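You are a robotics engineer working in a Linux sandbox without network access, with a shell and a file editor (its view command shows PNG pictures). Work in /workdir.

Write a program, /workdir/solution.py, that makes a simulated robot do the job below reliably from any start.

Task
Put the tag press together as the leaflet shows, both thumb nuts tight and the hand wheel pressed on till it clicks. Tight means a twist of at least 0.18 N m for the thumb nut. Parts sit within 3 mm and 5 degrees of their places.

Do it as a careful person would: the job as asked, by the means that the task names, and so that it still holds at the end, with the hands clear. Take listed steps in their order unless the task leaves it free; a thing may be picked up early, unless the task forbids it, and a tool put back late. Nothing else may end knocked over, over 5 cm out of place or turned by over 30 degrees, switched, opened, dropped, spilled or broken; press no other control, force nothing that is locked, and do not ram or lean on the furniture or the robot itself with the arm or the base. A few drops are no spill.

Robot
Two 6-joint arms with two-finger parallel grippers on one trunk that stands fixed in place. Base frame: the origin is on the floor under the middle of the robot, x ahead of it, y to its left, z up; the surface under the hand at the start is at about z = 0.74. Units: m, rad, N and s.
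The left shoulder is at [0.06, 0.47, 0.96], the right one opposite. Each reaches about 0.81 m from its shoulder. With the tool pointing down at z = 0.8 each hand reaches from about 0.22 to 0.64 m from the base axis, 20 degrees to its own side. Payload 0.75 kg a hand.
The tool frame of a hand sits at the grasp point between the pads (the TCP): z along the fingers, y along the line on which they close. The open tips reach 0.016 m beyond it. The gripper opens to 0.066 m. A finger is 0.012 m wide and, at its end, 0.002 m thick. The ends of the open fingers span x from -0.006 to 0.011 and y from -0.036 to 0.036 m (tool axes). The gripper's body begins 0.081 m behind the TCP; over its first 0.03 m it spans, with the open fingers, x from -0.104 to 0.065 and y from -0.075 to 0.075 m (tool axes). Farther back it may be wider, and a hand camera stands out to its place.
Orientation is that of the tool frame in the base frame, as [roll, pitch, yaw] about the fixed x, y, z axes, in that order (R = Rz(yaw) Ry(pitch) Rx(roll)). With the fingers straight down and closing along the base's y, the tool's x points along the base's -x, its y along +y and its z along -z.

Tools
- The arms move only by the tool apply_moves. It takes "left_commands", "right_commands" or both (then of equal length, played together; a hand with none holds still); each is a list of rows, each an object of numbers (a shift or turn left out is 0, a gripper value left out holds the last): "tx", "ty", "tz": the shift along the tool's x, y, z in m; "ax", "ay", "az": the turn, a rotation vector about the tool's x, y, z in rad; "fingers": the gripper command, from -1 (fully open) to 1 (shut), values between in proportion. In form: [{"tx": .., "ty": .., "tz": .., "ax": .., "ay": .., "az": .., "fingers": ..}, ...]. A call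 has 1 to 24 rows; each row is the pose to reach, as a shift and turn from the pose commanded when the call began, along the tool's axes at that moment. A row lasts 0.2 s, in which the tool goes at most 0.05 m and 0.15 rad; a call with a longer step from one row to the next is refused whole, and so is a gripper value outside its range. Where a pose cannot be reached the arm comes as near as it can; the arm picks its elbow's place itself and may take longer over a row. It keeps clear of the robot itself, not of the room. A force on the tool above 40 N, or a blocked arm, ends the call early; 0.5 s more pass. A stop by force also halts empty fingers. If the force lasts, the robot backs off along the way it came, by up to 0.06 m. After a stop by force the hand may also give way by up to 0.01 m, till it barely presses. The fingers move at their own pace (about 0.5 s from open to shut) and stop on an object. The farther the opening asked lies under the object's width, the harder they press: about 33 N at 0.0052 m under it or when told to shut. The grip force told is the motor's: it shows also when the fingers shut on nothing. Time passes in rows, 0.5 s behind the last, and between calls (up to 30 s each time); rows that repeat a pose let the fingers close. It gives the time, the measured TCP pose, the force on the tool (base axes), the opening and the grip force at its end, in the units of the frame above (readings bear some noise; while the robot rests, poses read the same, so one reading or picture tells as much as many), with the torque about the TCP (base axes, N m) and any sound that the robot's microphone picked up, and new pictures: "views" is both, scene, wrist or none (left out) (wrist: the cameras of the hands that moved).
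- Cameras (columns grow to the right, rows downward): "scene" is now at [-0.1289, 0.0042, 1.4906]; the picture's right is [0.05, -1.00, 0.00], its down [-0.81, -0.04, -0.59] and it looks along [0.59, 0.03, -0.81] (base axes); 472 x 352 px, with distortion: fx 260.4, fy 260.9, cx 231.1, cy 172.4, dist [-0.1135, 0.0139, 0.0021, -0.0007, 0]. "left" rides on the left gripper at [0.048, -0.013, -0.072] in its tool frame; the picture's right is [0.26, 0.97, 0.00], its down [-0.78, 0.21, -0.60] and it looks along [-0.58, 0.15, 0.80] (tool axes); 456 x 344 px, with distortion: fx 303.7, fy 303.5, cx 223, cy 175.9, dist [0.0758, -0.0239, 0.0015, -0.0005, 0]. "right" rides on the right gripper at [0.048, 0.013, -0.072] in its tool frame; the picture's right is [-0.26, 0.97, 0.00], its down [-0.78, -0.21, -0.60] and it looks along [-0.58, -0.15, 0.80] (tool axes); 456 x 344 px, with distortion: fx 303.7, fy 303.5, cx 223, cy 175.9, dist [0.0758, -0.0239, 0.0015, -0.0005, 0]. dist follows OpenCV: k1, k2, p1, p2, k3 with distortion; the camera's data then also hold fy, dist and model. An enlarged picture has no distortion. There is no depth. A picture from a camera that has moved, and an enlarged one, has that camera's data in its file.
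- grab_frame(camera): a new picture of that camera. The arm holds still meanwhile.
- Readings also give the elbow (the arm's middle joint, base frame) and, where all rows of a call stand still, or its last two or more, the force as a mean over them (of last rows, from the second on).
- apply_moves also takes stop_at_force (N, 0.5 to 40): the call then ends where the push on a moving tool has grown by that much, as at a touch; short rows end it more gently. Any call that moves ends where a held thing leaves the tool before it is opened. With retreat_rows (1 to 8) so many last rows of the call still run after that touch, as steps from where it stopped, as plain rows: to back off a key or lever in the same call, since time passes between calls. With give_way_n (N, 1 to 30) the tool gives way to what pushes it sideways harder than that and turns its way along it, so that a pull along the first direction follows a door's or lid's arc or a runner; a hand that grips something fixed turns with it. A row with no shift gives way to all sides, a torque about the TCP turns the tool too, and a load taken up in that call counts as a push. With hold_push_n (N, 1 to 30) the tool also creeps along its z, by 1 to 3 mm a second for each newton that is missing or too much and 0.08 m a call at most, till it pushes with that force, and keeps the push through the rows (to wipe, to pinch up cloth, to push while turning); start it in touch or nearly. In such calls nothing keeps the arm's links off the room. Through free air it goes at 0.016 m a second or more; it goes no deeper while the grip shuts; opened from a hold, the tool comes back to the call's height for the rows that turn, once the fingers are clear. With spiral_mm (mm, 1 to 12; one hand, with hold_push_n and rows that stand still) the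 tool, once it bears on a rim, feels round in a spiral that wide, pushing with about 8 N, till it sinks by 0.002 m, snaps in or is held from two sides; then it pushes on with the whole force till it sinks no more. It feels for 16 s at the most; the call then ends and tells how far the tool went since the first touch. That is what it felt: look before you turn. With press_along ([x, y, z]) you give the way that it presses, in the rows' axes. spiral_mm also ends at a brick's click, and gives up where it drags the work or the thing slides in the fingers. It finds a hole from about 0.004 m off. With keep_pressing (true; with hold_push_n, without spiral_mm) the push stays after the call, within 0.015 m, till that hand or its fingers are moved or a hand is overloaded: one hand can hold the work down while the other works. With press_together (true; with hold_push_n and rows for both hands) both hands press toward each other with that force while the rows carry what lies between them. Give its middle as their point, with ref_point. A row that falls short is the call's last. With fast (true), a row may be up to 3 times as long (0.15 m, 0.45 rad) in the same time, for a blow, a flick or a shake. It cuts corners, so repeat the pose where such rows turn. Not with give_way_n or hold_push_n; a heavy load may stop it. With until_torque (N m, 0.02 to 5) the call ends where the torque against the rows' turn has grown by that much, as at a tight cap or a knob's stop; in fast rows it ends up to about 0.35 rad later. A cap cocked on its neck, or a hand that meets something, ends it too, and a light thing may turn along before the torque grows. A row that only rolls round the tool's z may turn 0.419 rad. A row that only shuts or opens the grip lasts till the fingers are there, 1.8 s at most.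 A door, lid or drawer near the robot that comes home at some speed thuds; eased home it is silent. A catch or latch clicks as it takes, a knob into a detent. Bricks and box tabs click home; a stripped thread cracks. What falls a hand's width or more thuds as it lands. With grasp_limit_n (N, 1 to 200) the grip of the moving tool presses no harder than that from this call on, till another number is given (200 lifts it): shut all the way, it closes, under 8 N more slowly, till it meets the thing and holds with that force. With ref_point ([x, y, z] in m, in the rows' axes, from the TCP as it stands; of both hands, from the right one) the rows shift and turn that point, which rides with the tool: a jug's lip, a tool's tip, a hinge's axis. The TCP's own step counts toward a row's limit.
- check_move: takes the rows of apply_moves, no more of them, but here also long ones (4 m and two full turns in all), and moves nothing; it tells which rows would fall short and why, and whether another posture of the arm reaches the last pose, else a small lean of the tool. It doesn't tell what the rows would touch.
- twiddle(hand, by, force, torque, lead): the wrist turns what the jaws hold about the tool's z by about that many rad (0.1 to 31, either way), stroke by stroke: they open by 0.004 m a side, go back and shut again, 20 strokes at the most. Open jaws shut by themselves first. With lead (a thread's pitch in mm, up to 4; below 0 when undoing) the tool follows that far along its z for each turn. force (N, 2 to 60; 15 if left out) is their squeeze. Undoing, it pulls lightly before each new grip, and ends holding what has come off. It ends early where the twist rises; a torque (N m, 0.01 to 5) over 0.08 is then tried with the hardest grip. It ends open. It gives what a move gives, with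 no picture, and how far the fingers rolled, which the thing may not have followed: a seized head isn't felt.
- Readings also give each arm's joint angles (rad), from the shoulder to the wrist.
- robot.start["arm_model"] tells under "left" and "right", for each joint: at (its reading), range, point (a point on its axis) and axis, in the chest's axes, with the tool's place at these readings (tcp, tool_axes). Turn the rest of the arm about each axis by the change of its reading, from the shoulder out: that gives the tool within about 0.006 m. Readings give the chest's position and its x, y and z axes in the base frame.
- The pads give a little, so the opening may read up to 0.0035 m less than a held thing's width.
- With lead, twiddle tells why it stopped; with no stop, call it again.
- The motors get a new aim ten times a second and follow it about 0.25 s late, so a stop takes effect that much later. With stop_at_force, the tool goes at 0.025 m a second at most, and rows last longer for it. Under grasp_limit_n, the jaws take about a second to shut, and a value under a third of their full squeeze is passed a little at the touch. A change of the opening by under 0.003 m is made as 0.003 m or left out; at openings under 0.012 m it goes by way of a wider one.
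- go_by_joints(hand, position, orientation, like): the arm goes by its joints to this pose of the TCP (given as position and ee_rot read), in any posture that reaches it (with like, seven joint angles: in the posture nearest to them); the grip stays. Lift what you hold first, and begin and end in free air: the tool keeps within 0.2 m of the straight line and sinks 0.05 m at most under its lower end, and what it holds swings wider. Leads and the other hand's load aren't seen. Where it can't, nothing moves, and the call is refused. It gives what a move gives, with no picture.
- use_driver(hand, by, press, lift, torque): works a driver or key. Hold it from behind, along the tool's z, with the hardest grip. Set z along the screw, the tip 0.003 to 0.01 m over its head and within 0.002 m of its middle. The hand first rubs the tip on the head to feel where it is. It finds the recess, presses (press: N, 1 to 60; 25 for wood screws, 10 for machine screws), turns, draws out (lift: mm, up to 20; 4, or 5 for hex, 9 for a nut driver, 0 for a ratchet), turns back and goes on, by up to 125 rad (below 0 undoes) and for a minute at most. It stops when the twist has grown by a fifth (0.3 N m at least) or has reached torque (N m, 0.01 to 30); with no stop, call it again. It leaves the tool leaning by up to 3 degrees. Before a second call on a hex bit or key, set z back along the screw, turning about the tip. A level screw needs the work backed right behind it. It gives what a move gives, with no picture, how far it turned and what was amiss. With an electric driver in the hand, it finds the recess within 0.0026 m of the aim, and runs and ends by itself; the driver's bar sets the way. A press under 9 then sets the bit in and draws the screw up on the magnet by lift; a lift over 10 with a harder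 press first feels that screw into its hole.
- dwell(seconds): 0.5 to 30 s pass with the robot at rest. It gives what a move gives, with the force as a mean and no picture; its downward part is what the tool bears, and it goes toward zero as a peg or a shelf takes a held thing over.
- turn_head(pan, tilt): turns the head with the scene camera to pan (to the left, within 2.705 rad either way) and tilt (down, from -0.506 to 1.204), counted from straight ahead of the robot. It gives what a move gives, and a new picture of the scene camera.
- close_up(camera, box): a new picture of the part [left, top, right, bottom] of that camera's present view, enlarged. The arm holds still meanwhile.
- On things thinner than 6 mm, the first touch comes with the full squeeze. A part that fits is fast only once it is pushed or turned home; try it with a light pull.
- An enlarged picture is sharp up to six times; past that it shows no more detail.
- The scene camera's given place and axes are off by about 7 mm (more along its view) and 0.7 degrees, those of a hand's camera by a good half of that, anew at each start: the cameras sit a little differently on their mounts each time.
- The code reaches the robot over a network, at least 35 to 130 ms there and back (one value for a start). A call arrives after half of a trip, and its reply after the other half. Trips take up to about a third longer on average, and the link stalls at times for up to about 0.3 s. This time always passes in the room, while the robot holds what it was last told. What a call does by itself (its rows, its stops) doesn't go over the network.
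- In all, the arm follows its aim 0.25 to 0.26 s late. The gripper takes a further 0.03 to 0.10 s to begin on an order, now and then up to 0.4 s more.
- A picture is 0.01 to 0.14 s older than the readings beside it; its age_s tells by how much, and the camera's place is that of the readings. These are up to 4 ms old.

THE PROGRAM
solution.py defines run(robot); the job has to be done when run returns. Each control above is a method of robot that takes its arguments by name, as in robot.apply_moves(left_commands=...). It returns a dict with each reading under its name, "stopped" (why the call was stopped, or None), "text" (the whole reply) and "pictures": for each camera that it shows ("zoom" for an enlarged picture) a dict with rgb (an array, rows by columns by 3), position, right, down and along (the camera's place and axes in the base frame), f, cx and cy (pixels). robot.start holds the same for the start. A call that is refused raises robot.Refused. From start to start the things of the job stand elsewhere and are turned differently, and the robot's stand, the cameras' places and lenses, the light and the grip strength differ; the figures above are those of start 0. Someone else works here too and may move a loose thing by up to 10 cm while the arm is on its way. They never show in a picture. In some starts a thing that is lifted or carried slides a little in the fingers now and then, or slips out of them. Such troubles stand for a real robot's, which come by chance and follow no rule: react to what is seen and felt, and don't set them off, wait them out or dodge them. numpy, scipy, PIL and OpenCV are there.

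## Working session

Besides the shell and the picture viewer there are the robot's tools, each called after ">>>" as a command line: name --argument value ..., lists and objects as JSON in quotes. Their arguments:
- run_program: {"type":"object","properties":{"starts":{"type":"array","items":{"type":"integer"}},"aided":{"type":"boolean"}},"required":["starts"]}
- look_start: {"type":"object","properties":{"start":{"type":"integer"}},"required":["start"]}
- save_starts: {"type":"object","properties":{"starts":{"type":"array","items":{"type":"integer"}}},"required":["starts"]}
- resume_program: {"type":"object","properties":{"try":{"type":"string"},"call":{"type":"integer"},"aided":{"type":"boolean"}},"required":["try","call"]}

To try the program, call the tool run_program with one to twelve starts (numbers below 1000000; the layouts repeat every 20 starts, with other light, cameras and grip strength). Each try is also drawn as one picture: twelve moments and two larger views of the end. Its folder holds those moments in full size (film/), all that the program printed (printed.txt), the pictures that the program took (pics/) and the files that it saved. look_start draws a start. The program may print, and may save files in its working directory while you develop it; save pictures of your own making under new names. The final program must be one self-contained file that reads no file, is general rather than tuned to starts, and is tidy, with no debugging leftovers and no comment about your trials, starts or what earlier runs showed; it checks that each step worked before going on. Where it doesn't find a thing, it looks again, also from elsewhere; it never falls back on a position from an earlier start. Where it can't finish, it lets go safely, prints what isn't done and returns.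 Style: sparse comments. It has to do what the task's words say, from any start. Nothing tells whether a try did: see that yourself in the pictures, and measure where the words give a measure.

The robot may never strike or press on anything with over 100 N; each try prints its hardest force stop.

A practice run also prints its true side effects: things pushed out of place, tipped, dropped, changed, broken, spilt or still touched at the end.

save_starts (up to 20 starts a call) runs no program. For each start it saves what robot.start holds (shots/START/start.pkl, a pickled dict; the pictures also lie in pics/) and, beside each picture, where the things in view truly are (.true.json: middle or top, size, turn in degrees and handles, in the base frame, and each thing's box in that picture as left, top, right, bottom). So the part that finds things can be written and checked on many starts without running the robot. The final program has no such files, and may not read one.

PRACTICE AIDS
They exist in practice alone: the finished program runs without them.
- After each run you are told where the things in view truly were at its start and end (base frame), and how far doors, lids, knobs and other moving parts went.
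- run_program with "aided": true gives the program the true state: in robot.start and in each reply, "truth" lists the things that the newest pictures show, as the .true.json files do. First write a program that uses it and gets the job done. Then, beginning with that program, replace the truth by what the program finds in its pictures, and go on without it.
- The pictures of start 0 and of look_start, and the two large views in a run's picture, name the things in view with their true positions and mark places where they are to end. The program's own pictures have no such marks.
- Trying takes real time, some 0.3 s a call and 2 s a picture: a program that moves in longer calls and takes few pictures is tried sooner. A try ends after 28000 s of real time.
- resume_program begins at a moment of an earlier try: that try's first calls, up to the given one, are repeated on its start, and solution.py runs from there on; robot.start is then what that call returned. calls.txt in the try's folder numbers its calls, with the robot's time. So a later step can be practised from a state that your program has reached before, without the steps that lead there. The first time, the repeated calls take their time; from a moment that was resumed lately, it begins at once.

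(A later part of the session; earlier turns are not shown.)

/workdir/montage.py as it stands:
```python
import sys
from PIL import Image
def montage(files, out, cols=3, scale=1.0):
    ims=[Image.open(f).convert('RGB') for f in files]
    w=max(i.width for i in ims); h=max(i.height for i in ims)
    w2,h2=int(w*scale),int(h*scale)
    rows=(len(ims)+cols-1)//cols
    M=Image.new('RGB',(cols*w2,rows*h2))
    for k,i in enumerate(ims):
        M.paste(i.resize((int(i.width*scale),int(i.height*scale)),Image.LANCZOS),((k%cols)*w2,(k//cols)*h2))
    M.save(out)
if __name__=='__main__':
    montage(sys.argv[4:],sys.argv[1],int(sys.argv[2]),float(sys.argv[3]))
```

```bash
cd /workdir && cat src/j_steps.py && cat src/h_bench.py
```

```text
# ---------------------------------------------------------------- taking parts up and putting them down

def carried(arm, goal, shift):
    """The tool pose that has the held part at its goal, but for a shift."""
    return pose(shift) @ goal @ inv(arm.in_hand)


def astray(arm, goal, q=None):
    """Where the held part is, counted from its goal."""
    return (arm.tool(q) @ arm.in_hand - goal)[:3, 3]


def likely_opening(misses, scale):
    """The sideways shift most likely to go in, after the part was held up at these."""
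    steps = np.arange(-5, 5.1, 0.25)
    grid = np.stack(np.meshgrid(steps, steps), -1) * scale
    odds = sum(w * np.exp(-(grid ** 2).sum(-1) / (2 * s * s)) for w, s in ((1, 0.9), (0.06, 2.3)))
    for miss in misses:
        odds *= 1 - 0.7 * np.exp(-(((grid - miss * scale) ** 2).sum(-1) / 1.2) ** 2)
    return grid.reshape(-1, 2)[cv2.GaussianBlur(odds, (0, 0), 3).argmax()]


class Handling(Bench):
    def fetch(self, kind):
        """Picks up a loose part of this kind. Returns the move that it was taken for, if it was taken."""
        if not self.spare(kind):
            self.look_round(kind)
        planners = [Planner(self, p) for p in self.spare(kind)]
        options = [(move.cost, k, move) for k, move in enumerate(p.plan() for p in planners) if move]
        if not planners:
            raise Trouble(f'no {kind.name} is in sight')
        if not options:
            return self.drag_clear(planners[0].part)
        _, k, move = min(options)
        for looks in range(4):
            arm, part = move.arm, move.part
            note('PLAN', kind.name, arm.name, move.cost, move.hops, move.to.role, tw(move.to.T)[:3], 'grip', tw(move.grip.T), 'tool', tw(move.tool))  #dev
            if not arm.sightings:
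                self.calibrate(arm)
            arm.set_opening(FULL_OPENING)
            self.travel(arm, viewing(move.tool, part.T))
            self.track_frame()
            self.locate(arm, part)
            if kind is not WHEEL and self.seat_under(part) and self.inspect(arm, part):
                return None
            move = planners[k].plan(stay=arm)
            if not move:
                return self.drag_clear(part)
            change = np.abs(arm.joints(viewing(move.tool, part.T)) - arm.q).max()
            if move.arm is arm and (change < 20 * DEG or looks):
                self.grasp(move)
                return move
        raise Trouble(f'no grip was found for the {kind.name}')

    def drag_clear(self, part):
        """Draws a part that can't be gripped where it lies into the open, under the shut fingertips."""
        for look in (True, False):
            arm, tool, shift = best_drag(self, part)
            note('DRAG', arm.name, tw(tool), shift)  #dev
            if not arm.sightings:
                self.calibrate(arm)
            if look:
                arm.set_opening(FULL_OPENING)
                self.travel(arm, viewing(tool, part.T))
                self.locate(arm, part)
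                if self.seat_under(part) and self.inspect(arm, part):
                    return
        self.tried.append((arm, tool))
        arm.open_to(0)
        self.travel(arm, raised(tool, 15))
        arm.move(tool, 4, -4 * EZ)
        arm.wipe(pose(shift) @ tool, 4)
        note('  dragged', dg(offset(arm.tool(), tool)), arm.force)  #dev
        arm.move(raised(arm.tool(), 25), 7, 0 * EZ)
        raise Trouble(f'the {part.kind.name} had to be drawn clear first')

    def grasp(self, move):
        arm, part, grip = move.arm, move.part, move.grip
        on_part, wide = inv(part.T) @ move.tool, opening(grip.width, part.T)
        self.tried.append((arm, move.tool))
        self.travel(arm, backed(move.tool, 28))
        self.locate(arm, part, known=True)
        tool = part.T @ on_part
        if np.linalg.norm(tool[:3, 3] - move.tool[:3, 3]) > 6:
            raise Trouble(f'the {part.kind.name} has moved')
        arm.open_to(wide)
        for backs in ((18, 9, 0), (9, 0), (9, 0)):
            for back in backs:
                arm.move(raised(backed(tool, back), 0.7), 5)
            miss = twist(inv(tool) @ arm.tool())
            note('  approach', dg(miss), arm.force)  #dev
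            if (np.abs(miss[:3] + 0.7 * EZ) < (2.2, 3, 1.7)).all():
                break
        if np.linalg.norm(miss[:3]) > 7:
            raise Trouble(f'the {arm.name} hand did not get to the {part.kind.name}')
        arm.open_to(0)
        note('GRASP', part.kind.name, 'miss', dg(miss), 'after', tw(inv(tool) @ arm.tool()), 'width', arm.width, grip.width, arm.reply[f'{arm.name}_grip_force'])  #dev
        if not -5.5 < arm.width - grip.width < 2.5:
            arm.open_to(wide)
            arm.move(backed(tool, 40))
            raise Trouble(f'the fingers missed the {part.kind.name}')
        self.parts.remove(part)
        arm.held, arm.grip = part, grip
        arm.in_hand = inv(on_part @ screw(twist(inv(tool) @ arm.tool()) * [1, 0, 1, 0, 1, 0]))
        out = -part.kind.way if np.linalg.norm((part.T - part.kind.seats[0])[:3, 3]) < 20 else EZ
        arm.move(pose(22 * out) @ tool, 7)
        self.check_hold(arm, arm.look())

    def watch(self, arm):
        """Measures anew how the held part and the frame lie before the hand."""
        view = arm.look()
        moved = self.check_hold(arm, view)
        self.sight(arm, view)
        return moved

    def best_turn(self, arm, T, role):
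        """The pose, turned to suit the way that the held part sits in the fingers, or None if no turn does."""
        twins = arm.held.kind.twins
        stop = Stop(self, arm.held, T, role, (twins @ inv(arm.in_hand))[None], [arm], slack=2.0)
        cost = stop.cost[0, 0]
        while np.isfinite(cost.min()) and not stop.check(0, 0, cost.argmin(), arm.grip.width):
            pass
        return T @ twins[cost.argmin()] if np.isfinite(cost.min()) else None

    def let_go(self, arm, T):
        part = arm.held
        arm.ease()
        arm.held, part.T = None, T
        self.parts.append(part)
        arm.open_to(opening(arm.grip.width, T))

    def feed(self, arm, goal, way, rims, shift=0):
        """Takes the held part along its way, past one rim after the other. Returns the joints where it was held up."""
        for rim in rims + [0]:
            # a brass block has to lean its foot outward to pass the end of the steel roller
            out = np.sign(goal[1, 3]) if arm.held.kind is BLOCK and rims and rim < 15 else 0
            aim = nudged(goal, np.r_[0.6 * out * EY, 1.5 * DEG * out * EX])
            for mark in (rim + 4.5, max(rim - 4.5, -2.5)):
                while (short := -astray(arm, goal) @ way) > max(mark + 2.7, 0.2):
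                    step, stuck = mark if short < mark + 16 else short - 12, []
                    for force in (None, 3 * way + 4 * out * EY):
                        arm.move(carried(arm, aim, shift - way * step), 4, force)
                        note('    feed', step, force is not None, dg(offset(arm.tool() @ arm.in_hand, goal)), arm.force)  #dev
                        if -astray(arm, goal) @ way < step + 2.7 + (step > mark):
                            break
                        stuck.append(arm.q)
                    else:
                        return stuck
        return [arm.q]

    def put_down(self, arm, T):
        self.travel(arm, carried(arm, T, 20 * EZ))
        self.watch(arm)
        self.feed(arm, T, -EZ, [])
        self.let_go(arm, T)
        arm.move(backed(arm.tool(), 30), 7)

    def set_aside(self, arm):
        """Puts the held part down on the nearest free spot that suits it."""
        part, now = arm.held, arm.tool() @ arm.in_hand
        self.check_hold(arm, arm.look())
        for lie in part.kind.lies:
            for T in sorted(free_spots(self, part, [lie]), key=lambda T: np.linalg.norm((T - now)[:3, 3])):
                if (T := self.best_turn(arm, T, 'spot')) is not None:
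                    return self.put_down(arm, T)
        spot = pose((-122, 60 * arm.side, 0), now[:3, :3])
        self.put_down(arm, raised(spot, -apply(spot @ inv(arm.in_hand), arm.bulk())[:, 2].min()))

    def seat_under(self, part):
        """The number and the pose of the free seat in which the part lies, or None."""
        kind, taken = part.kind, [p.seat for p in self.seated() if p.kind is part.kind]
        for k, seat in enumerate(kind.seats):
            seat = kind.nearest(seat, part.T)
            shift, angle = np.split(offset(part.T, seat), 2)
            angle -= (angle @ seat[:3, :3] @ kind.axis) * (seat[:3, :3] @ kind.axis)
            if k not in taken and np.linalg.norm(shift) < 2.4 and np.linalg.norm(angle) < 4 * DEG:
                return k, pose(shift * EX * (kind is BED)) @ seat
        return None

    def take_as_seated(self, part):
        if seat := self.seat_under(part):
            part.seat, part.T = seat
            self.update_press()
        return bool(seat)

    def inspect(self, arm, part):
        """Looks with two cameras whether a part lies in its seat, or short of it."""
        kind, view = part.kind, arm.look()
        self.sight(arm, view)
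        shot = self.shot(arm, view, self.things(part))
        shots = [shot, (self.close_up_of(part.T[:3, 3]), self.camera, shot[2] + [(arm.hand()[1], arm.tool(), 5)])]
        play = (0.5 + 3 * EX * (kind is BED)) * (1 - np.abs(kind.way))
        home = refine(shots, kind.shape, part.T, spread(play + 0.1, 0.8))
        short = max((refine(shots, kind.shape, pose(-kind.way * d) @ part.T, spread(play + 1, 2))
                     for d in np.arange(4, kind.rims[0] + 5, 4)), key=lambda fit: fit.score)
        fit = short if 0.85 * short.score > home.score and (part.T - short.T)[:3, 3] @ kind.way > 4.2 else home
        for view, cam, others in shots: snap('inspect', view, cam, [(kind.shape, fit.T, others)], f'{home.score:.2f} {short.score:.2f} {fit.count} {dg(offset(fit.T, part.T)).round(1)}')  #dev
        if fit.score < 0.25:
            raise Trouble(f'the {kind.name} is not to be seen in its seat')
        part.T = fit.T
        if not self.seat_under(part): note('NOT SEATED')  #dev
        return self.take_as_seated(part)


# ---------------------------------------------------------------- moving among the things, and the hands' cameras

class Bench(Scene):
    ROUND = (90, 40), (-90, 40), (-60, 200), (70, 200), (0, 340), (-200, 120)

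    def __init__(self, robot):
        super().__init__(robot)
        self.arms, self.origin, self.tried = [Arm(robot, 'left'), Arm(robot, 'right')], None, []
        self.arms[0].other, self.arms[1].other = self.arms[::-1]

    def set_origin(self, origin):
        self.origin = origin
        for arm in self.arms:
            arm.origin = origin

    def track_frame(self):
        """Takes note if the frame has slid."""
        view = self.close_up_of((0, 0, 40))
        shot = view, self.camera, [(s, T, 0.6) for s, T in self.loose()]
        on_board = spread((20, 20, 0.05), (0.02, 0.02, 4))
        fit = search(shot, self.press, [WORLD], 24, on_board, keep=2)[0]
        if fit.score < 0.42:
            far = search(shot, self.press, [turn(EZ, a * DEG) for a in range(-36, 37, 4)], 120, on_board, blur=3)[0]
            fit = far if far.score > fit.score + 0.05 else fit
        note('track', fit.score, fit.count, tw(fit.T))  #dev
        if fit.score > 0.36 and np.linalg.norm(twist(fit.T) * [1, 1, 0, 0, 0, 100]) > 0.8:
            self.shift_world(inv(pose((*fit.T[:2, 3], 0), rot(EZ * yaw_of(fit.T)))))

    def shift_world(self, back):
        self.camera, self.board = back @ self.camera, back @ self.board
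        self.set_origin(back @ self.origin)
        self.stands = [(shape, back @ T) for shape, T in self.stands]
        for part in self.parts:
            part.T = back @ part.T if part.seat is None else part.T

    def gap(self, P, *skip):
        """How near the points come to anything, up to 20 mm."""
        x, _, z = apply(inv(self.board), P).T
        gap = min(20, z.min() + BOARD_THICKNESS, (LEAFLET_FOOT + LEAFLET_LEAN * z - x).min() + 5)
        for shape, T in [(BOARD, self.board)] + self.stands + self.things(*skip):
            Q = apply(inv(T), P)
            near = ((Q > shape.low - gap) & (Q < shape.high + gap)).all(1)
            if near.any():
                gap = min(gap, shape.depth(Q[near]).min())
        return gap

    def hand_gaps(self, arm, T, width, part=None):
        """The room round the fingers, and round the rest of the hand, but for the part itself."""
        fingers, _, on_fingers, on_palm = arm.hand(width)
        corners = apply(inv(T), np.vstack([apply(U, shape.points) for shape, U in self.things(part)]))
        corners = corners[(np.abs(corners) < 85).all(1)]
        poke = fingers.depth(corners).min() if len(corners) else 20
        return min(poke, self.gap(apply(T, on_fingers), part)), self.gap(apply(T, on_palm), part)

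    def misgiving(self, arm, tools):
        """A cost for tool poses like those that were tried in vain for the present step."""
        return sum((3 * np.exp(-(((tools - T)[..., :3, :] / [0.3, 0.3, 0.3, 20]) ** 2).sum((-1, -2)))
                    for other, T in self.tried if other is arm), np.zeros(tools.shape[:-2]))

    def travel(self, arm, T):
        """Takes the tool to a pose in free air, over whatever is in the way."""
        for other in self.arms:
            if other is not arm and not other.busy:
                self.park(other)
        P, start, T = arm.bulk(), arm.tool(), arm.within_reach(T)
        ends = [(apply(U, P), self.gap(apply(U, P))) for U in (start, T)]
        for height in (0, 25, 50, 75, 100, 120, 140, 165, 200):
            A, B = (arm.within_reach(raised(U, max(0, height - Q[:, 2].min()))) for U, (Q, _) in zip((start, T), ends))
            a, b = arm.joints(A), arm.joints(B)
            n = int(np.abs(b - a) @ [600, 600, 450, 200, 200, 120] / 22) + 1
            across = [a + (b - a) * (k + 1) / n for k in range(n)]
            up, down = arm.line(start, A, 20), arm.line(B, T, 20)
            needs = [min(ends[0][1] - 1.5, 4)] * len(up) + [min(ends[1][1] - 1.5, 4)] * len(down)
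            needs += [min(14, ends[0][1] - 1 + 8 * k + height / 10, ends[1][1] - 1 + height / 10 + 8 * (n - 1 - k))
                      for k in range(n)]
            if all(self.gap(apply(arm.tool(q), P)) > need for q, need in zip(up + down + across, needs)):
                break
        note('travel', arm.name, tw(T), 'height', height)  #dev
        pace = 25 if arm.held else 40
        arm.run(up[-1:] + across[-1:] if len(up) < 3 else up + across[-1:], pace)
        if np.abs(offset(T, B)[:3]).max() > 1:
            arm.move(T, 20)

    def park(self, arm):
        if np.abs(arm.q - arm.home).max() > 5 * DEG:
            if self.origin is None:
                arm.run([arm.home], 40)
            else:
                arms, self.arms = self.arms, [arm]
                try:
                    self.travel(arm, arm.tool(arm.home))
                finally:
                    self.arms = arms

    def shot(self, arm, view, things):
        """A hand's picture, with the things that may hide what is sought in it."""
        tool = arm.tool()
        others = [(arm.hand()[0], tool, 1.5)] + [(s, T, 0.6) for s, T in things]
        if arm.held:
            others.append((arm.held.kind.shape, tool @ arm.in_hand, 1.0))
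        return view, arm.camera(), others

    def sight(self, arm, view, least=110, wide=False):
        """Corrects the arm's calibration by what its camera shows of the frame."""
        shot = self.shot(arm, view, self.loose())
        if len(arm.sightings) < 3:
            about = [shot[1] @ pose((0, 0, d)) @ turn(EZ, a * DEG) @ inv(shot[1])
                     for a in (-6, -3, 0, 3, 6) for d in (-12, 0, 12)]
            fit = search(shot, self.press, about, 60, spread(20, 5), keep=6)[0]
        else:
            fit = search(shot, self.press, [WORLD], 30 if wide else 16, spread(3, 1), keep=3 if wide else 2)[0]
        good = fit.count > least and fit.score > 0.42
        if fit.count > least: snap('sight', view, shot[1], [(self.press, fit.T, shot[2])], f'{fit.score:.2f} {fit.count} {tw(fit.T).round(1)}')  #dev
        if good:
            camera = inv(fit.T) @ shot[1]
            R, t = camera[:3, :3], camera[:3, 3]
            carry = np.block([[R, np.cross(np.eye(3), t) @ R], [0 * R, R]])
            arm.calibrate(camera, carry.T @ fit.info @ carry)
        return good

    def sight_near(self, arm, T):
        """Corrects the calibration from the nearest place to this pose where the frame shows past the held part."""
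        P, best = arm.bulk(), (-np.inf, None)
        around = [(arm.hand()[0], inv(arm.mount), 1.5), (arm.held.kind.shape, inv(arm.mount) @ arm.in_hand, 1.0)]
        grid = range(-75, 76, 25)
        steps = [(np.array([x, y, z]), a) for x in grid for y in grid for z in (5, 35) for a in (0, 22)]
        for far, shift, lean in sorted((2.5 * np.linalg.norm(s) + 3 * a, tuple(s), a) for s, a in steps):
            U = pose(shift) @ T @ turn(EY, lean * DEG)
            if 260 - far < best[0]:
                break
            if arm.strain(U) < 4 and self.gap(apply(U, P)) > 10:
                seen = min(len(arm.lens.outline(self.press, inv(U @ arm.mount), around)[0]), 260)
                if seen > 110 and seen - far > best[0]:
                    best = seen - far, U
        note('sight_near', best[0], best[1] is not None and tw(inv(T) @ best[1]))  #dev
        if best[1] is not None:
            self.travel(arm, best[1])
            self.sight(arm, arm.look(), wide=True)

    def stances(self, arm, point, distance=230):
        """Easy tool poses, one for each turn of the hand, from which its camera looks at a point."""
        shoulder, stances = unit((apply(self.origin, arm.chain.shoulder) - point) * [1, 1, 0]), []
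        for yaw in range(-180, 180, 20):
            options = []
            for tilt in range(0, 51, 10):
                R = rot(np.cross(EZ, shoulder) * tilt * DEG) @ rot(EZ * yaw * DEG) @ DOWN
                T = pose(point, R) @ pose(-arm.mount[:3, 3] - distance * arm.mount[:3, 2])
                T = raised(T, max(0, 150 - apply(T, arm.bulk())[:, 2].min()))
                if apply(T, arm.bulk())[:, 0].max() < 170:
                    options.append((arm.strain(T) + tilt / 100, tilt, T))
            if options and min(options)[0] < 2:
                stances.append(min(options)[2])
        return sorted(stances, key=lambda T: arm.joints(T)[5])

    def calibrate(self, arm):
        """Looks at the frame from several sides, to learn where the hand and its camera truly are."""
        stances = self.stances(arm, (0, 0, 55))
        chosen = np.linspace(0, len(stances) - 1, 5).round().astype(int) if stances else []
        views = []
        for k, index in enumerate(list(chosen) + list(range(1, len(stances), 3))):
            arm.set_opening((FULL_OPENING, 44, 24)[k % 3])
            self.travel(arm, stances[index])
            views.append((arm.look(), finger_tips(arm.width)))
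            if self.sight(arm, views[-1][0]) and len(arm.sightings) >= 5:
                break
        if len(arm.sightings) < 3:
            arm.sightings = []
            raise Trouble(f'the {arm.name} hand could not see the frame')
        arm.mount = pose(-self.find_fingers(arm, views)) @ arm.told_mount
        note('calibrated', arm.name, arm.errors[:6] / DEG, arm.errors[6:9], arm.errors[9:12] / DEG, arm.errors[12:15], arm.errors[15:] / DEG)  #dev

    @staticmethod
    def find_fingers(arm, views):
        """How far the fingertips lie from where the hand's camera expects them."""
        shots = [((view, arm.told_mount, []), tips) for view, tips in views]
        depths = [pose(d * arm.told_mount[:3, 2]) for d in range(-24, 25, 2)]
        guesses = [fit.T for shot, tips in shots for fit in search(shot, tips, depths, 40, spread(6, 0.05), keep=8)[:3]]
        trials = [[refine([shot], tips, T, spread(0.7, 0.05), reaches=(3, 2)) for shot, tips in shots] for T in guesses]
        best = max(trials, key=lambda fits: sum(fit.score for fit in fits))
        info = [fit.info[:3, :3] + 0.1 * np.eye(3) for fit in best]
        for fits in sorted(trials, key=lambda fits: -sum(fit.score for fit in fits))[:6]: note('tips', np.array([f.score for f in fits]), np.mean([f.T[:3, 3] for f in fits], 0), np.std([f.T[:3, 3] for f in fits], 0))  #dev
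        for (shot, tips), fit in zip(shots, best): snap('tips', shot[0], shot[1], [(tips, fit.T)], f'{fit.score:.2f}')  #dev
        return np.linalg.solve(sum(info), sum(w @ fit.T[:3, 3] for w, fit in zip(info, best)))

    def look_from(self, arm, T):
        if not arm.sightings:
            self.calibrate(arm)
        arm.set_opening(FULL_OPENING)
        self.travel(arm, T)
        view = arm.look()
        self.sight(arm, view, 240)
        return self.shot(arm, view, [])

    def search_press(self, kind):
        """Looks from all sides for parts of this kind that lie on or beside the press, however askew."""
        shots = [(self.close_up_of((0, 0, 40)), self.camera, [])]
        for arm in self.arms:
            stances = self.stances(arm, (15, 0, 50), 290)
            shots += [self.look_from(arm, T) for T in stances[:-1:len(stances) // 3 + 1] + stances[-1:]]
            self.park(arm)
        self.parts = [p for p in self.parts if p not in self.spare(kind)]
        record_shots('fallen', self, shots, kind)  #dev
        while self.missing(kind) and (fit := Evidence(self, kind, shots).best_fit()):
            self.parts.append(Part(kind, fit.T))
        self.survey(self.spare(kind))

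    def look_round(self, kind):
        """Searches for a part with the scene camera, then from above with the hands' cameras."""
        for arm in self.arms:
            self.park(arm)
        self.survey()
        for x, y in self.ROUND:
            for arm in self.arms:
                if not self.spare(kind) and (stances := self.stances(arm, (x, y * arm.side, 0))):
                    steepest = min(stances, key=lambda T: (T @ arm.mount)[2, 2])
                    self.recognise([self.look_from(arm, steepest)], [kind])

    def locate(self, arm, part, known=False):
        """Finds a loose part exactly, in a picture from the hand."""
        kind, view = part.kind, arm.look()
        record('locate', self, view, arm, part, known)  #dev
        self.sight(arm, view, 240)
        shot, cam = self.shot(arm, view, self.things(part)), arm.camera()
        pixel = view.project(apply(inv(cam), part.T[:3, 3]))
        prior = spread((12, 12, 3), (5, 5, 12))
        fit = search(shot, kind.shape, [part.T], 36, prior, blur=3)[0]
        guesses = [] if known else self.lying_poses(kind, view, cam, pixel, 15 if kind.radius < 40 else 5)
        others = search(shot, kind.shape, guesses, 36, prior, keep=12, blur=3) if guesses else []
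        if others := [f for f in others if f.count > 0.5 * fit.count and not self.clashes(kind, f.T, part)]:
            other = others[0]
            other.T = kind.nearest(other.T, part.T)
            alike = np.linalg.norm(offset(other.T, part.T)[3:]) < 60 * DEG
            note('  locate', fit.score, fit.count, 'other', other.score, other.count, alike)  #dev
            fit = other if other.score > fit.score + (0 if alike else 0.1) else fit
        if flat := self.lying_flat(kind, fit.T) + self.lying_flat(kind, part.T):
            lying = search(shot, kind.shape, flat, 24, spread((5, 5, 0.8), (0.5, 0.5, 5)))[0]
            note('  lying', lying.score, fit.score, dg(offset(lying.T, fit.T)))  #dev
            fit = lying if lying.score > 0.85 * fit.score else fit
        if kind is BLOCK and not known:
            ways = [refine([shot], kind.shape, fit.T @ U, spread(0.5, 0.5), reaches=(2, 2))
                    for U in (UPRIGHT, UPSIDE_DOWN)]
            note('  ways', [(round(w.score, 3), round(w.T[2, 2], 1)) for w in ways])  #dev
            fit = max(ways, key=lambda way: way.score + 0.025 * way.T[2, 2])
        snap('locate', view, cam, [(kind.shape, fit.T, shot[2])], f'{fit.score:.2f} {fit.count} {(offset(fit.T, part.T) * [1, 1, 1, 57, 57, 57]).round(1)}')  #dev
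        if fit.score < 0.33 * FAINT.get(kind, 1) or fit.count < 40:
            self.mistaken.append((kind, part.T[:3, 3]))
            raise Trouble(f'the {kind.name} is not where it was seen')
        part.T = self.settled(kind, fit.T, cam)

    def check_hold(self, arm, view):
        """Measures how the held part sits in the fingers. Returns how far it had moved there."""
        kind, before = arm.held.kind, arm.in_hand
        record('hold', self, view, arm)  #dev
        shot = view, arm.mount, [(arm.hand()[0], WORLD, 1.2)]
        kept = refine([shot], kind.shape, before, spread((1.2, 0.5, 1.2), (0.8, 2, 0.8)))
        turned = [pose(PAD) @ turn(EY, a * DEG) @ pose(-PAD) @ before for a in range(-24, 25, 4)]
        slid = search(shot, kind.shape, turned, 30, spread((6, 0.7, 6), (1, 5, 1)), keep=5)[0]
        fit = slid if slid.score * slid.count > 1.15 * kept.score * kept.count and slid.score > 0.35 else kept
        snap('hold', view, arm.mount, [(kind.shape, fit.T, shot[2])], f'{kept.score:.2f} {slid.score:.2f} {fit.count} {(offset(fit.T, before) * [1, 1, 1, 57, 57, 57]).round(1)}')  #dev
        if fit.score > 0.25:
            arm.in_hand = fit.T
        return np.linalg.norm(apply(arm.in_hand, kind.points) - apply(before, kind.points), axis=1).max()
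```

```bash
cd /workdir && cat sum.sh sumd.sh show.sh; cat exp/drop2.py; grep -n "TROUBLE\|=====\|STOP\|stop\|DROP\|fallen" runs/050_start44/notes.txt | cut -c1-200 | tail -60
```

```text
#!/bin/bash
# sum.sh RUNPREFIX : one line per step
for d in /workdir/runs/$1*; do echo "## $(basename $d)"; python3 - $d/notes.txt <<'P'
import sys,re
out='';t0=0;n=0;line=''
for l in open(sys.argv[1]):
    w=l.split()
    if not w: continue
    if w[0]=='CHECKPOINT':
        t=float(w[3])
        if line: out+=f'{n}:{line} {t-t0:.0f}s'+('\n' if '!' in line else ' | ')
        t0=t;n=w[1];line=''
    elif w[0]=='PLAN':
        m=re.match(r'PLAN (.*) (left|right) (\S+) (\d) (\w+)',l); line+=f' {m[1].split()[0 if "roller" in m[1] else -1]} {m[2][0]}{float(m[3]):.0f}'+('' if m[5]=='seat' else '>spot')
    elif w[0]=='home': line=re.sub(r' h\d+$','',line)+f' h{w[1]}'
    elif w[0]=='TROUBLE': line+=' !'+l[8:90].strip()
    elif l.startswith('NOT SEATED'): line+=' !NOTSEATED'
    elif w[0]=='SWEEP': line+=f' sweep {w[1][0]}{float(w[2]):.0f}'
    elif w[0]=='NUT': line+=f' {w[1]} z{l.split("[")[1].split()[2]}'
    elif 'heard' in l and 'said' in l: line+=' '+re.search(r'heard: [^\']*',l)[0][:30]
print(out)
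P
done
#!/bin/bash
# sumd.sh RUNPREFIX : troubles only
for d in /workdir/runs/$1*; do echo "## $(basename $d)"; grep -E "^TROUBLE|^NOT SEATED|^=====|^CHECKPOINT" $d/notes.txt | python3 -c "
import sys
out=[];ck=''
for l in sys.stdin:
    if l.startswith('CHECK'): ck=l.split()[1]
    elif l.startswith('TROUBLE') or l.startswith('NOT'):
        t=l.replace('TROUBLE ','').strip()[:70]
        if 'slipped out' in t and out and 'INJECT' in out[-1][1]: continue
        if out and out[-1][1]==t: out[-1][2]+=1
        else: out.append([ck,t,1])
print(' '.join(('\n' if 'INJECT' in t else '| ')+f'{c}:{t}'+(f' x{n}' if n>1 else '') for c,t,n in out))
"; tail -1 $d/printed.txt; done
#!/bin/bash
# show.sh run from to [cols] [scale]
d=$(ls -d /workdir/runs/$1* | head -1); f=""
for i in $(seq $2 $3); do f="$f $(ls $d/s$(printf %03d $i)_*.jpg 2>/dev/null)"; done
python3 /workdir/montage.py /workdir/tmp/a.png ${4:-3} ${5:-0.75} $f
_rng = np.random.default_rng(int(time.time() * 1000) % 2 ** 32)
_todo = [BEARING, BLACK_ROLLER, BED, STEEL_ROLLER, BLOCK, BRIDGE, BRIDGE, NUT, WHEEL]
_todo = [_todo[i] for i in _rng.choice(9, 6, replace=False)]
_play, _left = Arm.play, {}
def play(self, aims, free=False, **options):
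    part = self.held
    if part and part.kind in _todo and len(aims) > 1:
        if _left.get('part') is not part: _left.update(part=part, n=int(_rng.integers(0, 16)))
        for k, aim in enumerate(aims):
            p = (self.tool(aim) @ self.in_hand)[:3, 3]
            if np.abs(p[:2]).max() < 105 and p[2] > 60:
                _left['n'] -= 1
                if _left['n'] < 0:
                    _todo.remove(part.kind); _left.clear()
                    _play(self, aims[:k + 1], free, **options)
                    note('TROUBLE INJECT', part.kind.name, 'at', tw(self.tool() @ self.in_hand)[:3].round())
                    self.set_opening(self.grip.width + 10); _play(self, [self.aim] * 3)
                    self.set_opening(0); _play(self, [self.aim] * 2)
                    return 'the held thing left the tool'
    return _play(self, aims, free, **options)
Arm.play = play
def tighten(self, nut): nut.fast = True
Assembly.tighten = tighten
Assembly.PATIENCE = 6
262:  [s089_fallen] 
263:  [s090_fallen] 
264:  [s091_fallen] 
265:  [s092_fallen] 
266:  [s093_fallen] 
281:===== a steel roller is not in its place
320:===== a brass block is not in its place
337:  said right ['stopped in row 6 (right hand): the held thing left the tool; the commanded pose is now the measured one']
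338:TROUBLE the brass block slipped out of the fingers 
370:fallen brass block 0.12 2440 -0.74 [ 78.86 125.11  16.65 108.11 -74.53  89.86]
371:fallen brass block 0.12 2609 -0.77 [ 80.15 124.51  16.17 112.94 -74.36  79.16]
372:fallen brass block 0.13 2551 -0.76 [ 79.53 124.57  16.28 -25.91 -68.32 -59.37]
373:  [s128_fallen] 
374:  [s129_fallen] 
375:  [s130_fallen] 
376:  [s131_fallen] 
377:  [s132_fallen] 
390:===== a brass block is not in its place
421:===== a brass block is not in its place
444:===== a brass block is not in its place
513:===== a bridge is not in its place
531:  said right ['stopped in row 10 (right hand): the held thing left the tool; the commanded pose is now the measured one']
532:TROUBLE INJECT bridge at [  3.   1. 145.]
538:===== a bridge is not in its place
550:TROUBLE the bridge has moved 
580:fallen bridge 0.56 2339 1.05 [   1.79   -0.15  115.74   -3.33 -174.9   -17.83]
581:fallen bridge 0.55 2339 1.05 [   1.79   -0.15  115.74   -3.33 -174.9   -17.83]
582:fallen bridge 0.60 2264 0.95 [  1.79  -0.13 115.76  11.62   4.15  -2.17]
583:  [s192_fallen] 
584:  [s193_fallen] 
585:  [s194_fallen] 
586:  [s195_fallen] 
587:  [s196_fallen] 
596:===== a bridge is not in its place
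609:  said left ['stopped in row 7 (left hand): the force on the tool passed its limit at 40 N (the readings are from after the stop); the commanded pose is now the measured one']
610:TROUBLE the left arm was stopped: stopped in row 7 (left hand): the force on the tool passed its limit at 40 N (the readings are from after the stop); the commanded pose is now the measured one 
613:  said left ['stopped in row 6 (left hand): the force on the tool passed its limit at 40 N (the readings are from after the stop); the commanded pose is now the measured one']
614:TROUBLE the left arm was stopped: stopped in row 6 (left hand): the force on the tool passed its limit at 40 N (the readings are from after the stop); the commanded pose is now the measured one 
617:  said left ['stopped in row 22 (left hand): the held thing left the tool; the commanded pose is now the measured one']
618:TROUBLE the bridge slipped out of the fingers 
647:fallen bridge 0.16 1743 3.85 [   5.76  -94.67   79.53   26.29 -142.52  -54.24]
648:fallen bridge 0.14 2042 3.94 [  13.9   -87.6    88.05 -145.39   38.78   25.94]
649:fallen bridge 0.14 1969 3.93 [ 13.57 -90.86  90.8   35.09  25.43 -25.4 ]
650:  [s218_fallen] 
651:  [s219_fallen] 
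652:  [s220_fallen] 
653:  [s221_fallen] 
654:  [s222_fallen] 
664:===== a bridge is not in its place
672:TROUBLE the bridge had to be drawn clear first 
701:fallen bridge 0.18 2104 3.83 [  19.67  -88.22   92.54 -152.38   31.43   23.22]
702:fallen bridge 0.14 2012 3.99 [ 20.11 -88.91  94.46  35.23 -37.55 150.16]
703:fallen bridge 0.13 1994 4.01 [  16.64  -86.67   89.53 -145.81   21.16   36.52]
704:  [s238_fallen] 
705:  [s239_fallen] 
706:  [s240_fallen] 
707:  [s241_fallen] 
708:  [s242_fallen] 
718:===== a bridge is not in its place
723:TROUBLE the bridge is not where it was seen 
```

```bash
cd /workdir && sed -n 513,622p runs/050_start44/notes.txt | cut -c1-220
```

```text
===== a bridge is not in its place
PLAN bridge right 6.22 1 seat [  0.   0. 104.] grip [   0.      6.51    7.48  110.4  -110.4    29.58] tool [  89.19 -166.68   20.17 -110.81 -110.19  -29.04]
travel left [-180.72  380.33  253.22    0.53  179.77    1.22] height 140
travel right [  89.49 -173.15   79.78 -110.81 -110.19  -29.04] height 0
track 0.60 1792 [-0.04  0.55  0.    0.    0.    0.05]
  locate 0.83 168 other 0.84 168 True
  lying 0.83 0.84 [ 0.   -0.02 -0.01  0.05  0.16 -0.01]
  [s170_locate] 0.83 168 [-2.4 -0.4  0.7  0.3 -0.4  0.1]
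travel right [  86.65 -181.06   50.08 -110.63 -110.33  -29.66] height 0
  lying 0.84 0.84 [-0.    0.01  0.05  0.04 -0.14  0.  ]
  [s171_locate] 0.84 133 [ 0.3 -0.1  0.2  0.   0.1 -0. ]
  approach [ 0.09  2.2  -1.08 -0.01 -0.06 -0.21] [-10.3   -5.85   2.9 ]
GRASP bridge miss [ 0.09  2.2  -1.08 -0.01 -0.06 -0.21] after [ 0.54  2.39 -0.46  0.04  0.06 -0.02] width 55.20 56 32.70
  [s172_hold] 0.84 0.84 122 [ 0.8  0.1  0.4 -0.1 -0.4  0.2]
sight_near 130.26 [24.08  0.08  8.37  0.   22.    0.  ]
travel right [ -0.06  17.72 163.57 -95.69 -95.98 -47.15] height 140
  [s173_sight] 0.49 256 [ 0.2 -0.5  0.  -0.3 -0.2 -0.3]
travel right [  -0.06   -7.28  158.57 -109.91 -110.26  -29.93] height 140
  said right ['stopped in row 10 (right hand): the held thing left the tool; the commanded pose is now the measured one']
TROUBLE INJECT bridge at [  3.   1. 145.]
  [s174_sight] 0.51 305 [ 0.   0.3  0.1 -0.1 -0.   0.1]
  [s175_inspect] 0.22 0.35 324 [-0.2 -0.2  7.   1.2 -1.3  1. ]
  [s176_inspect] 0.22 0.35 324 [-0.2 -0.2  7.   1.2 -1.3  1. ]
NOT SEATED
CHECKPOINT 464 t 903.00 cpu 180.27 14:49:34
===== a bridge is not in its place
PLAN bridge left 2.75 1 seat [  0.   0. 104.] grip [   0.      4.25    9.37  122.05 -122.05   10.68] tool [  -0.52    3.81  120.44  124.23 -122.44   11.03]
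travel right [-179.55 -462.8   256.2    -1.89  179.19   -2.86] height 0
travel left [  -1.63  -12.04  178.54  124.23 -122.44   11.03] height 0
track 0.57 1185 [ 0.42  0.44 -0.   -0.    0.   -0.13]
  [s177_sight] 0.47 364 [-0.2  0.1 -0.4 -0.3 -0.2  0.2]
  locate 0.45 179 other 0.58 153 True
  lying 0.41 0.58 [ -1.02   1.64  -3.9  -10.24   1.83   3.32]
  [s178_locate] 0.58 153 [ 2.  -6.6  4.6  9.  -0.5 -3.6]
travel left [   1.17    1.8   152.5   119.42 -126.07   12.01] height 0
  [s179_sight] 0.53 288 [-0.  -0.3 -0.3 -0.3  0.  -0.1]
  [s180_locate] 0.79 144 [0.3 6.4 0.7 0.7 5.3 1.1]
TROUBLE the bridge has moved 
travel left [-180.5   379.64  253.84    0.71  179.71    1.45] height 0
track 0.58 1257 [ 0.2   0.46 -0.   -0.    0.   -0.1 ]
survey bridge 0.50 104 [ 50.12   3.64  64.66   0.94  -0.75 166.58] taken
survey bridge 0.41 93 [118.7   16.86  -2.1    0.76 -17.27 176.9 ] 
survey hand wheel 0.72 489 [-134.68   -6.64   21.57   -0.17   -0.19    2.82] taken
survey thumb nut 0.75 178 [ -64.48 -171.57    7.64   -0.15   -0.31   27.43] taken
survey thumb nut 0.68 181 [  14.59 -199.59    7.48   -0.16    0.41    0.59] taken
survey thumb nut 0.17 85 [-100.12  -10.58   14.08   67.05  -76.7   -70.4 ] 
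  [s181_survey] 
  [s182_survey] 
  [s183_survey] 
travel left [ 89.77  69.13 219.92 164.47   0.    20.23] height 0
  [s184_sight] 0.35 1064 [ 0.  -0.2  0.5 -0.3 -0.1 -0.2]
travel left [-66.51  85.96 208.78  90.   155.88   0.  ] height 0
  [s185_sight] 0.36 1110 [-0.1 -0.4 -1.2 -0.2 -0.1 -0. ]
travel left [-59.01 -72.16 218.99 -86.3  149.48 -29.5 ] height 0
  [s186_sight] 0.39 1094 [-0.4  0.1 -0.6  0.2  0.1  0.1]
travel left [  -3.55  -41.14  242.89  131.03 -109.95   45.6 ] height 0
  [s187_sight] 0.25 897 [-0.  -0.   1.1  0.2 -0.2 -0.2]
travel left [-180.5   379.64  253.84    0.71  179.71    1.45] height 0
travel right [  82.05  -59.73  229.01 -155.07  -27.34  -32.16] height 0
  [s188_sight] 0.34 1081 [-0.1  0.3 -0.3  0.2 -0.1 -0.1]
travel right [ -39.01 -112.53  206.61  115.7  -137.89   -0.  ] height 0
  [s189_sight] 0.37 1127 [ 0.1  1.4  0.1  0.5 -0.  -0. ]
travel right [-108.37   39.22  202.8    56.38  154.9    41.59] height 0
  [s190_sight] 0.43 1163 [ 0.4  0.5 -0.1  0.  -0.4  0. ]
travel right [ -13.34   13.23  247.81 -124.74 -104.67  -58.31] height 0
  [s191_sight] 0.23 654 [-0.3 -0.1  0.9 -0.2 -0.  -0.1]
travel right [-179.99 -462.72  256.98   -1.82  179.17   -3.04] height 0
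fallen bridge 0.56 2339 1.05 [   1.79   -0.15  115.74   -3.33 -174.9   -17.83]
fallen bridge 0.55 2339 1.05 [   1.79   -0.15  115.74   -3.33 -174.9   -17.83]
fallen bridge 0.60 2264 0.95 [  1.79  -0.13 115.76  11.62   4.15  -2.17]
  [s192_fallen] 
  [s193_fallen] 
  [s194_fallen] 
  [s195_fallen] 
  [s196_fallen] 
survey hand wheel 0.73 487 [-134.85   -6.65   21.87   -0.03   -1.      3.35] taken
survey thumb nut 0.74 178 [ -63.94 -171.7     6.88   -0.23   -0.39   26.87] taken
survey thumb nut 0.70 179 [  14.96 -199.57    7.09    0.56    0.3    -1.73] taken
survey thumb nut 0.18 141 [-162.46  -20.87    8.21   75.52  -51.88  -50.9 ] 
  [s197_survey] 
  [s198_survey] 
  [s199_survey] 
CHECKPOINT 503 t 978.30 cpu 200.03 14:50:53
===== a bridge is not in its place
PLAN bridge left 8.23 2 spot [-122.   80.   52.] grip [  0.   -28.38  -8.49 -46.72  46.72  80.93] tool [  3.64  25.9  129.71  97.33 -96.96  39.25]
travel left [  8.72  47.76 187.61  97.33 -96.96  39.25] height 0
track 0.57 1252 [ 0.2   0.45 -0.   -0.    0.   -0.11]
  [s200_sight] 0.51 517 [ 0.3  0.7  0.2  0.1 -0.2  0. ]
  [s201_locate] 0.63 222 [ 0.2 -0.2  0.1  0.1 -0.1  0.1]
travel left [  5.74  46.6  148.41  97.44 -97.    39.35] height 0
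  [s202_sight] 0.57 376 [ 0.4  0.2 -0.3 -0.1 -0.1  0.1]
  [s203_locate] 0.64 196 [-0.  -0.1  0.1 -0.   0.4 -0. ]
  approach [-0.92  0.29 -0.31 -0.07 -0.08 -0.01] [-7.97  5.8   1.68]
GRASP bridge miss [-0.92  0.29 -0.31 -0.07 -0.08 -0.01] after [-0.9  -0.02 -0.33  0.02 -0.19 -0.1 ] width 55.20 56 33.50
  [s204_hold] 0.52 0.52 168 [ 0.1 -0.1 -0.3  0.3  1.1 -0.5]
travel left [-117.99   87.13  100.79  138.52   79.25  -38.46] height 140
  said left ['stopped in row 7 (left hand): the force on the tool passed its limit at 40 N (the readings are from after the stop); the commanded pose is now the measured one']
TROUBLE the left arm was stopped: stopped in row 7 (left hand): the force on the tool passed its limit at 40 N (the readings are from after the stop); the commanded pose is now the measured one 
  [s205_hold] 0.44 0.44 162 [ 0.6 -0.  -0.3 -0.1  2.4 -0.4]
travel left [-15.1   88.7  100.53 108.77 107.07 -32.31] height 165
  said left ['stopped in row 6 (left hand): the force on the tool passed its limit at 40 N (the readings are from after the stop); the commanded pose is now the measured one']
TROUBLE the left arm was stopped: stopped in row 6 (left hand): the force on the tool passed its limit at 40 N (the readings are from after the stop); the commanded pose is now the measured one 
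  [s206_hold] 0.46 0.46 156 [ 0.6 -0.  -0.   0.1  2.  -0.2]
travel left [-15.13  89.19 100.53 107.66 105.65 -33.85] height 140
  said left ['stopped in row 22 (left hand): the held thing left the tool; the commanded pose is now the measured one']
TROUBLE the bridge slipped out of the fingers 
travel left [-178.91  380.48  253.14    0.85  179.85    1.19] height 0
track 0.45 1444 [-24.37  98.86  -0.     0.01   0.    38.06]
survey bridge 0.48 236 [  78.16 -127.55   14.13    9.12   -4.58  132.82] taken
survey hand wheel 0.42 490 [-171.16   11.93   19.98    2.33  -16.22    5.4 ] taken
```

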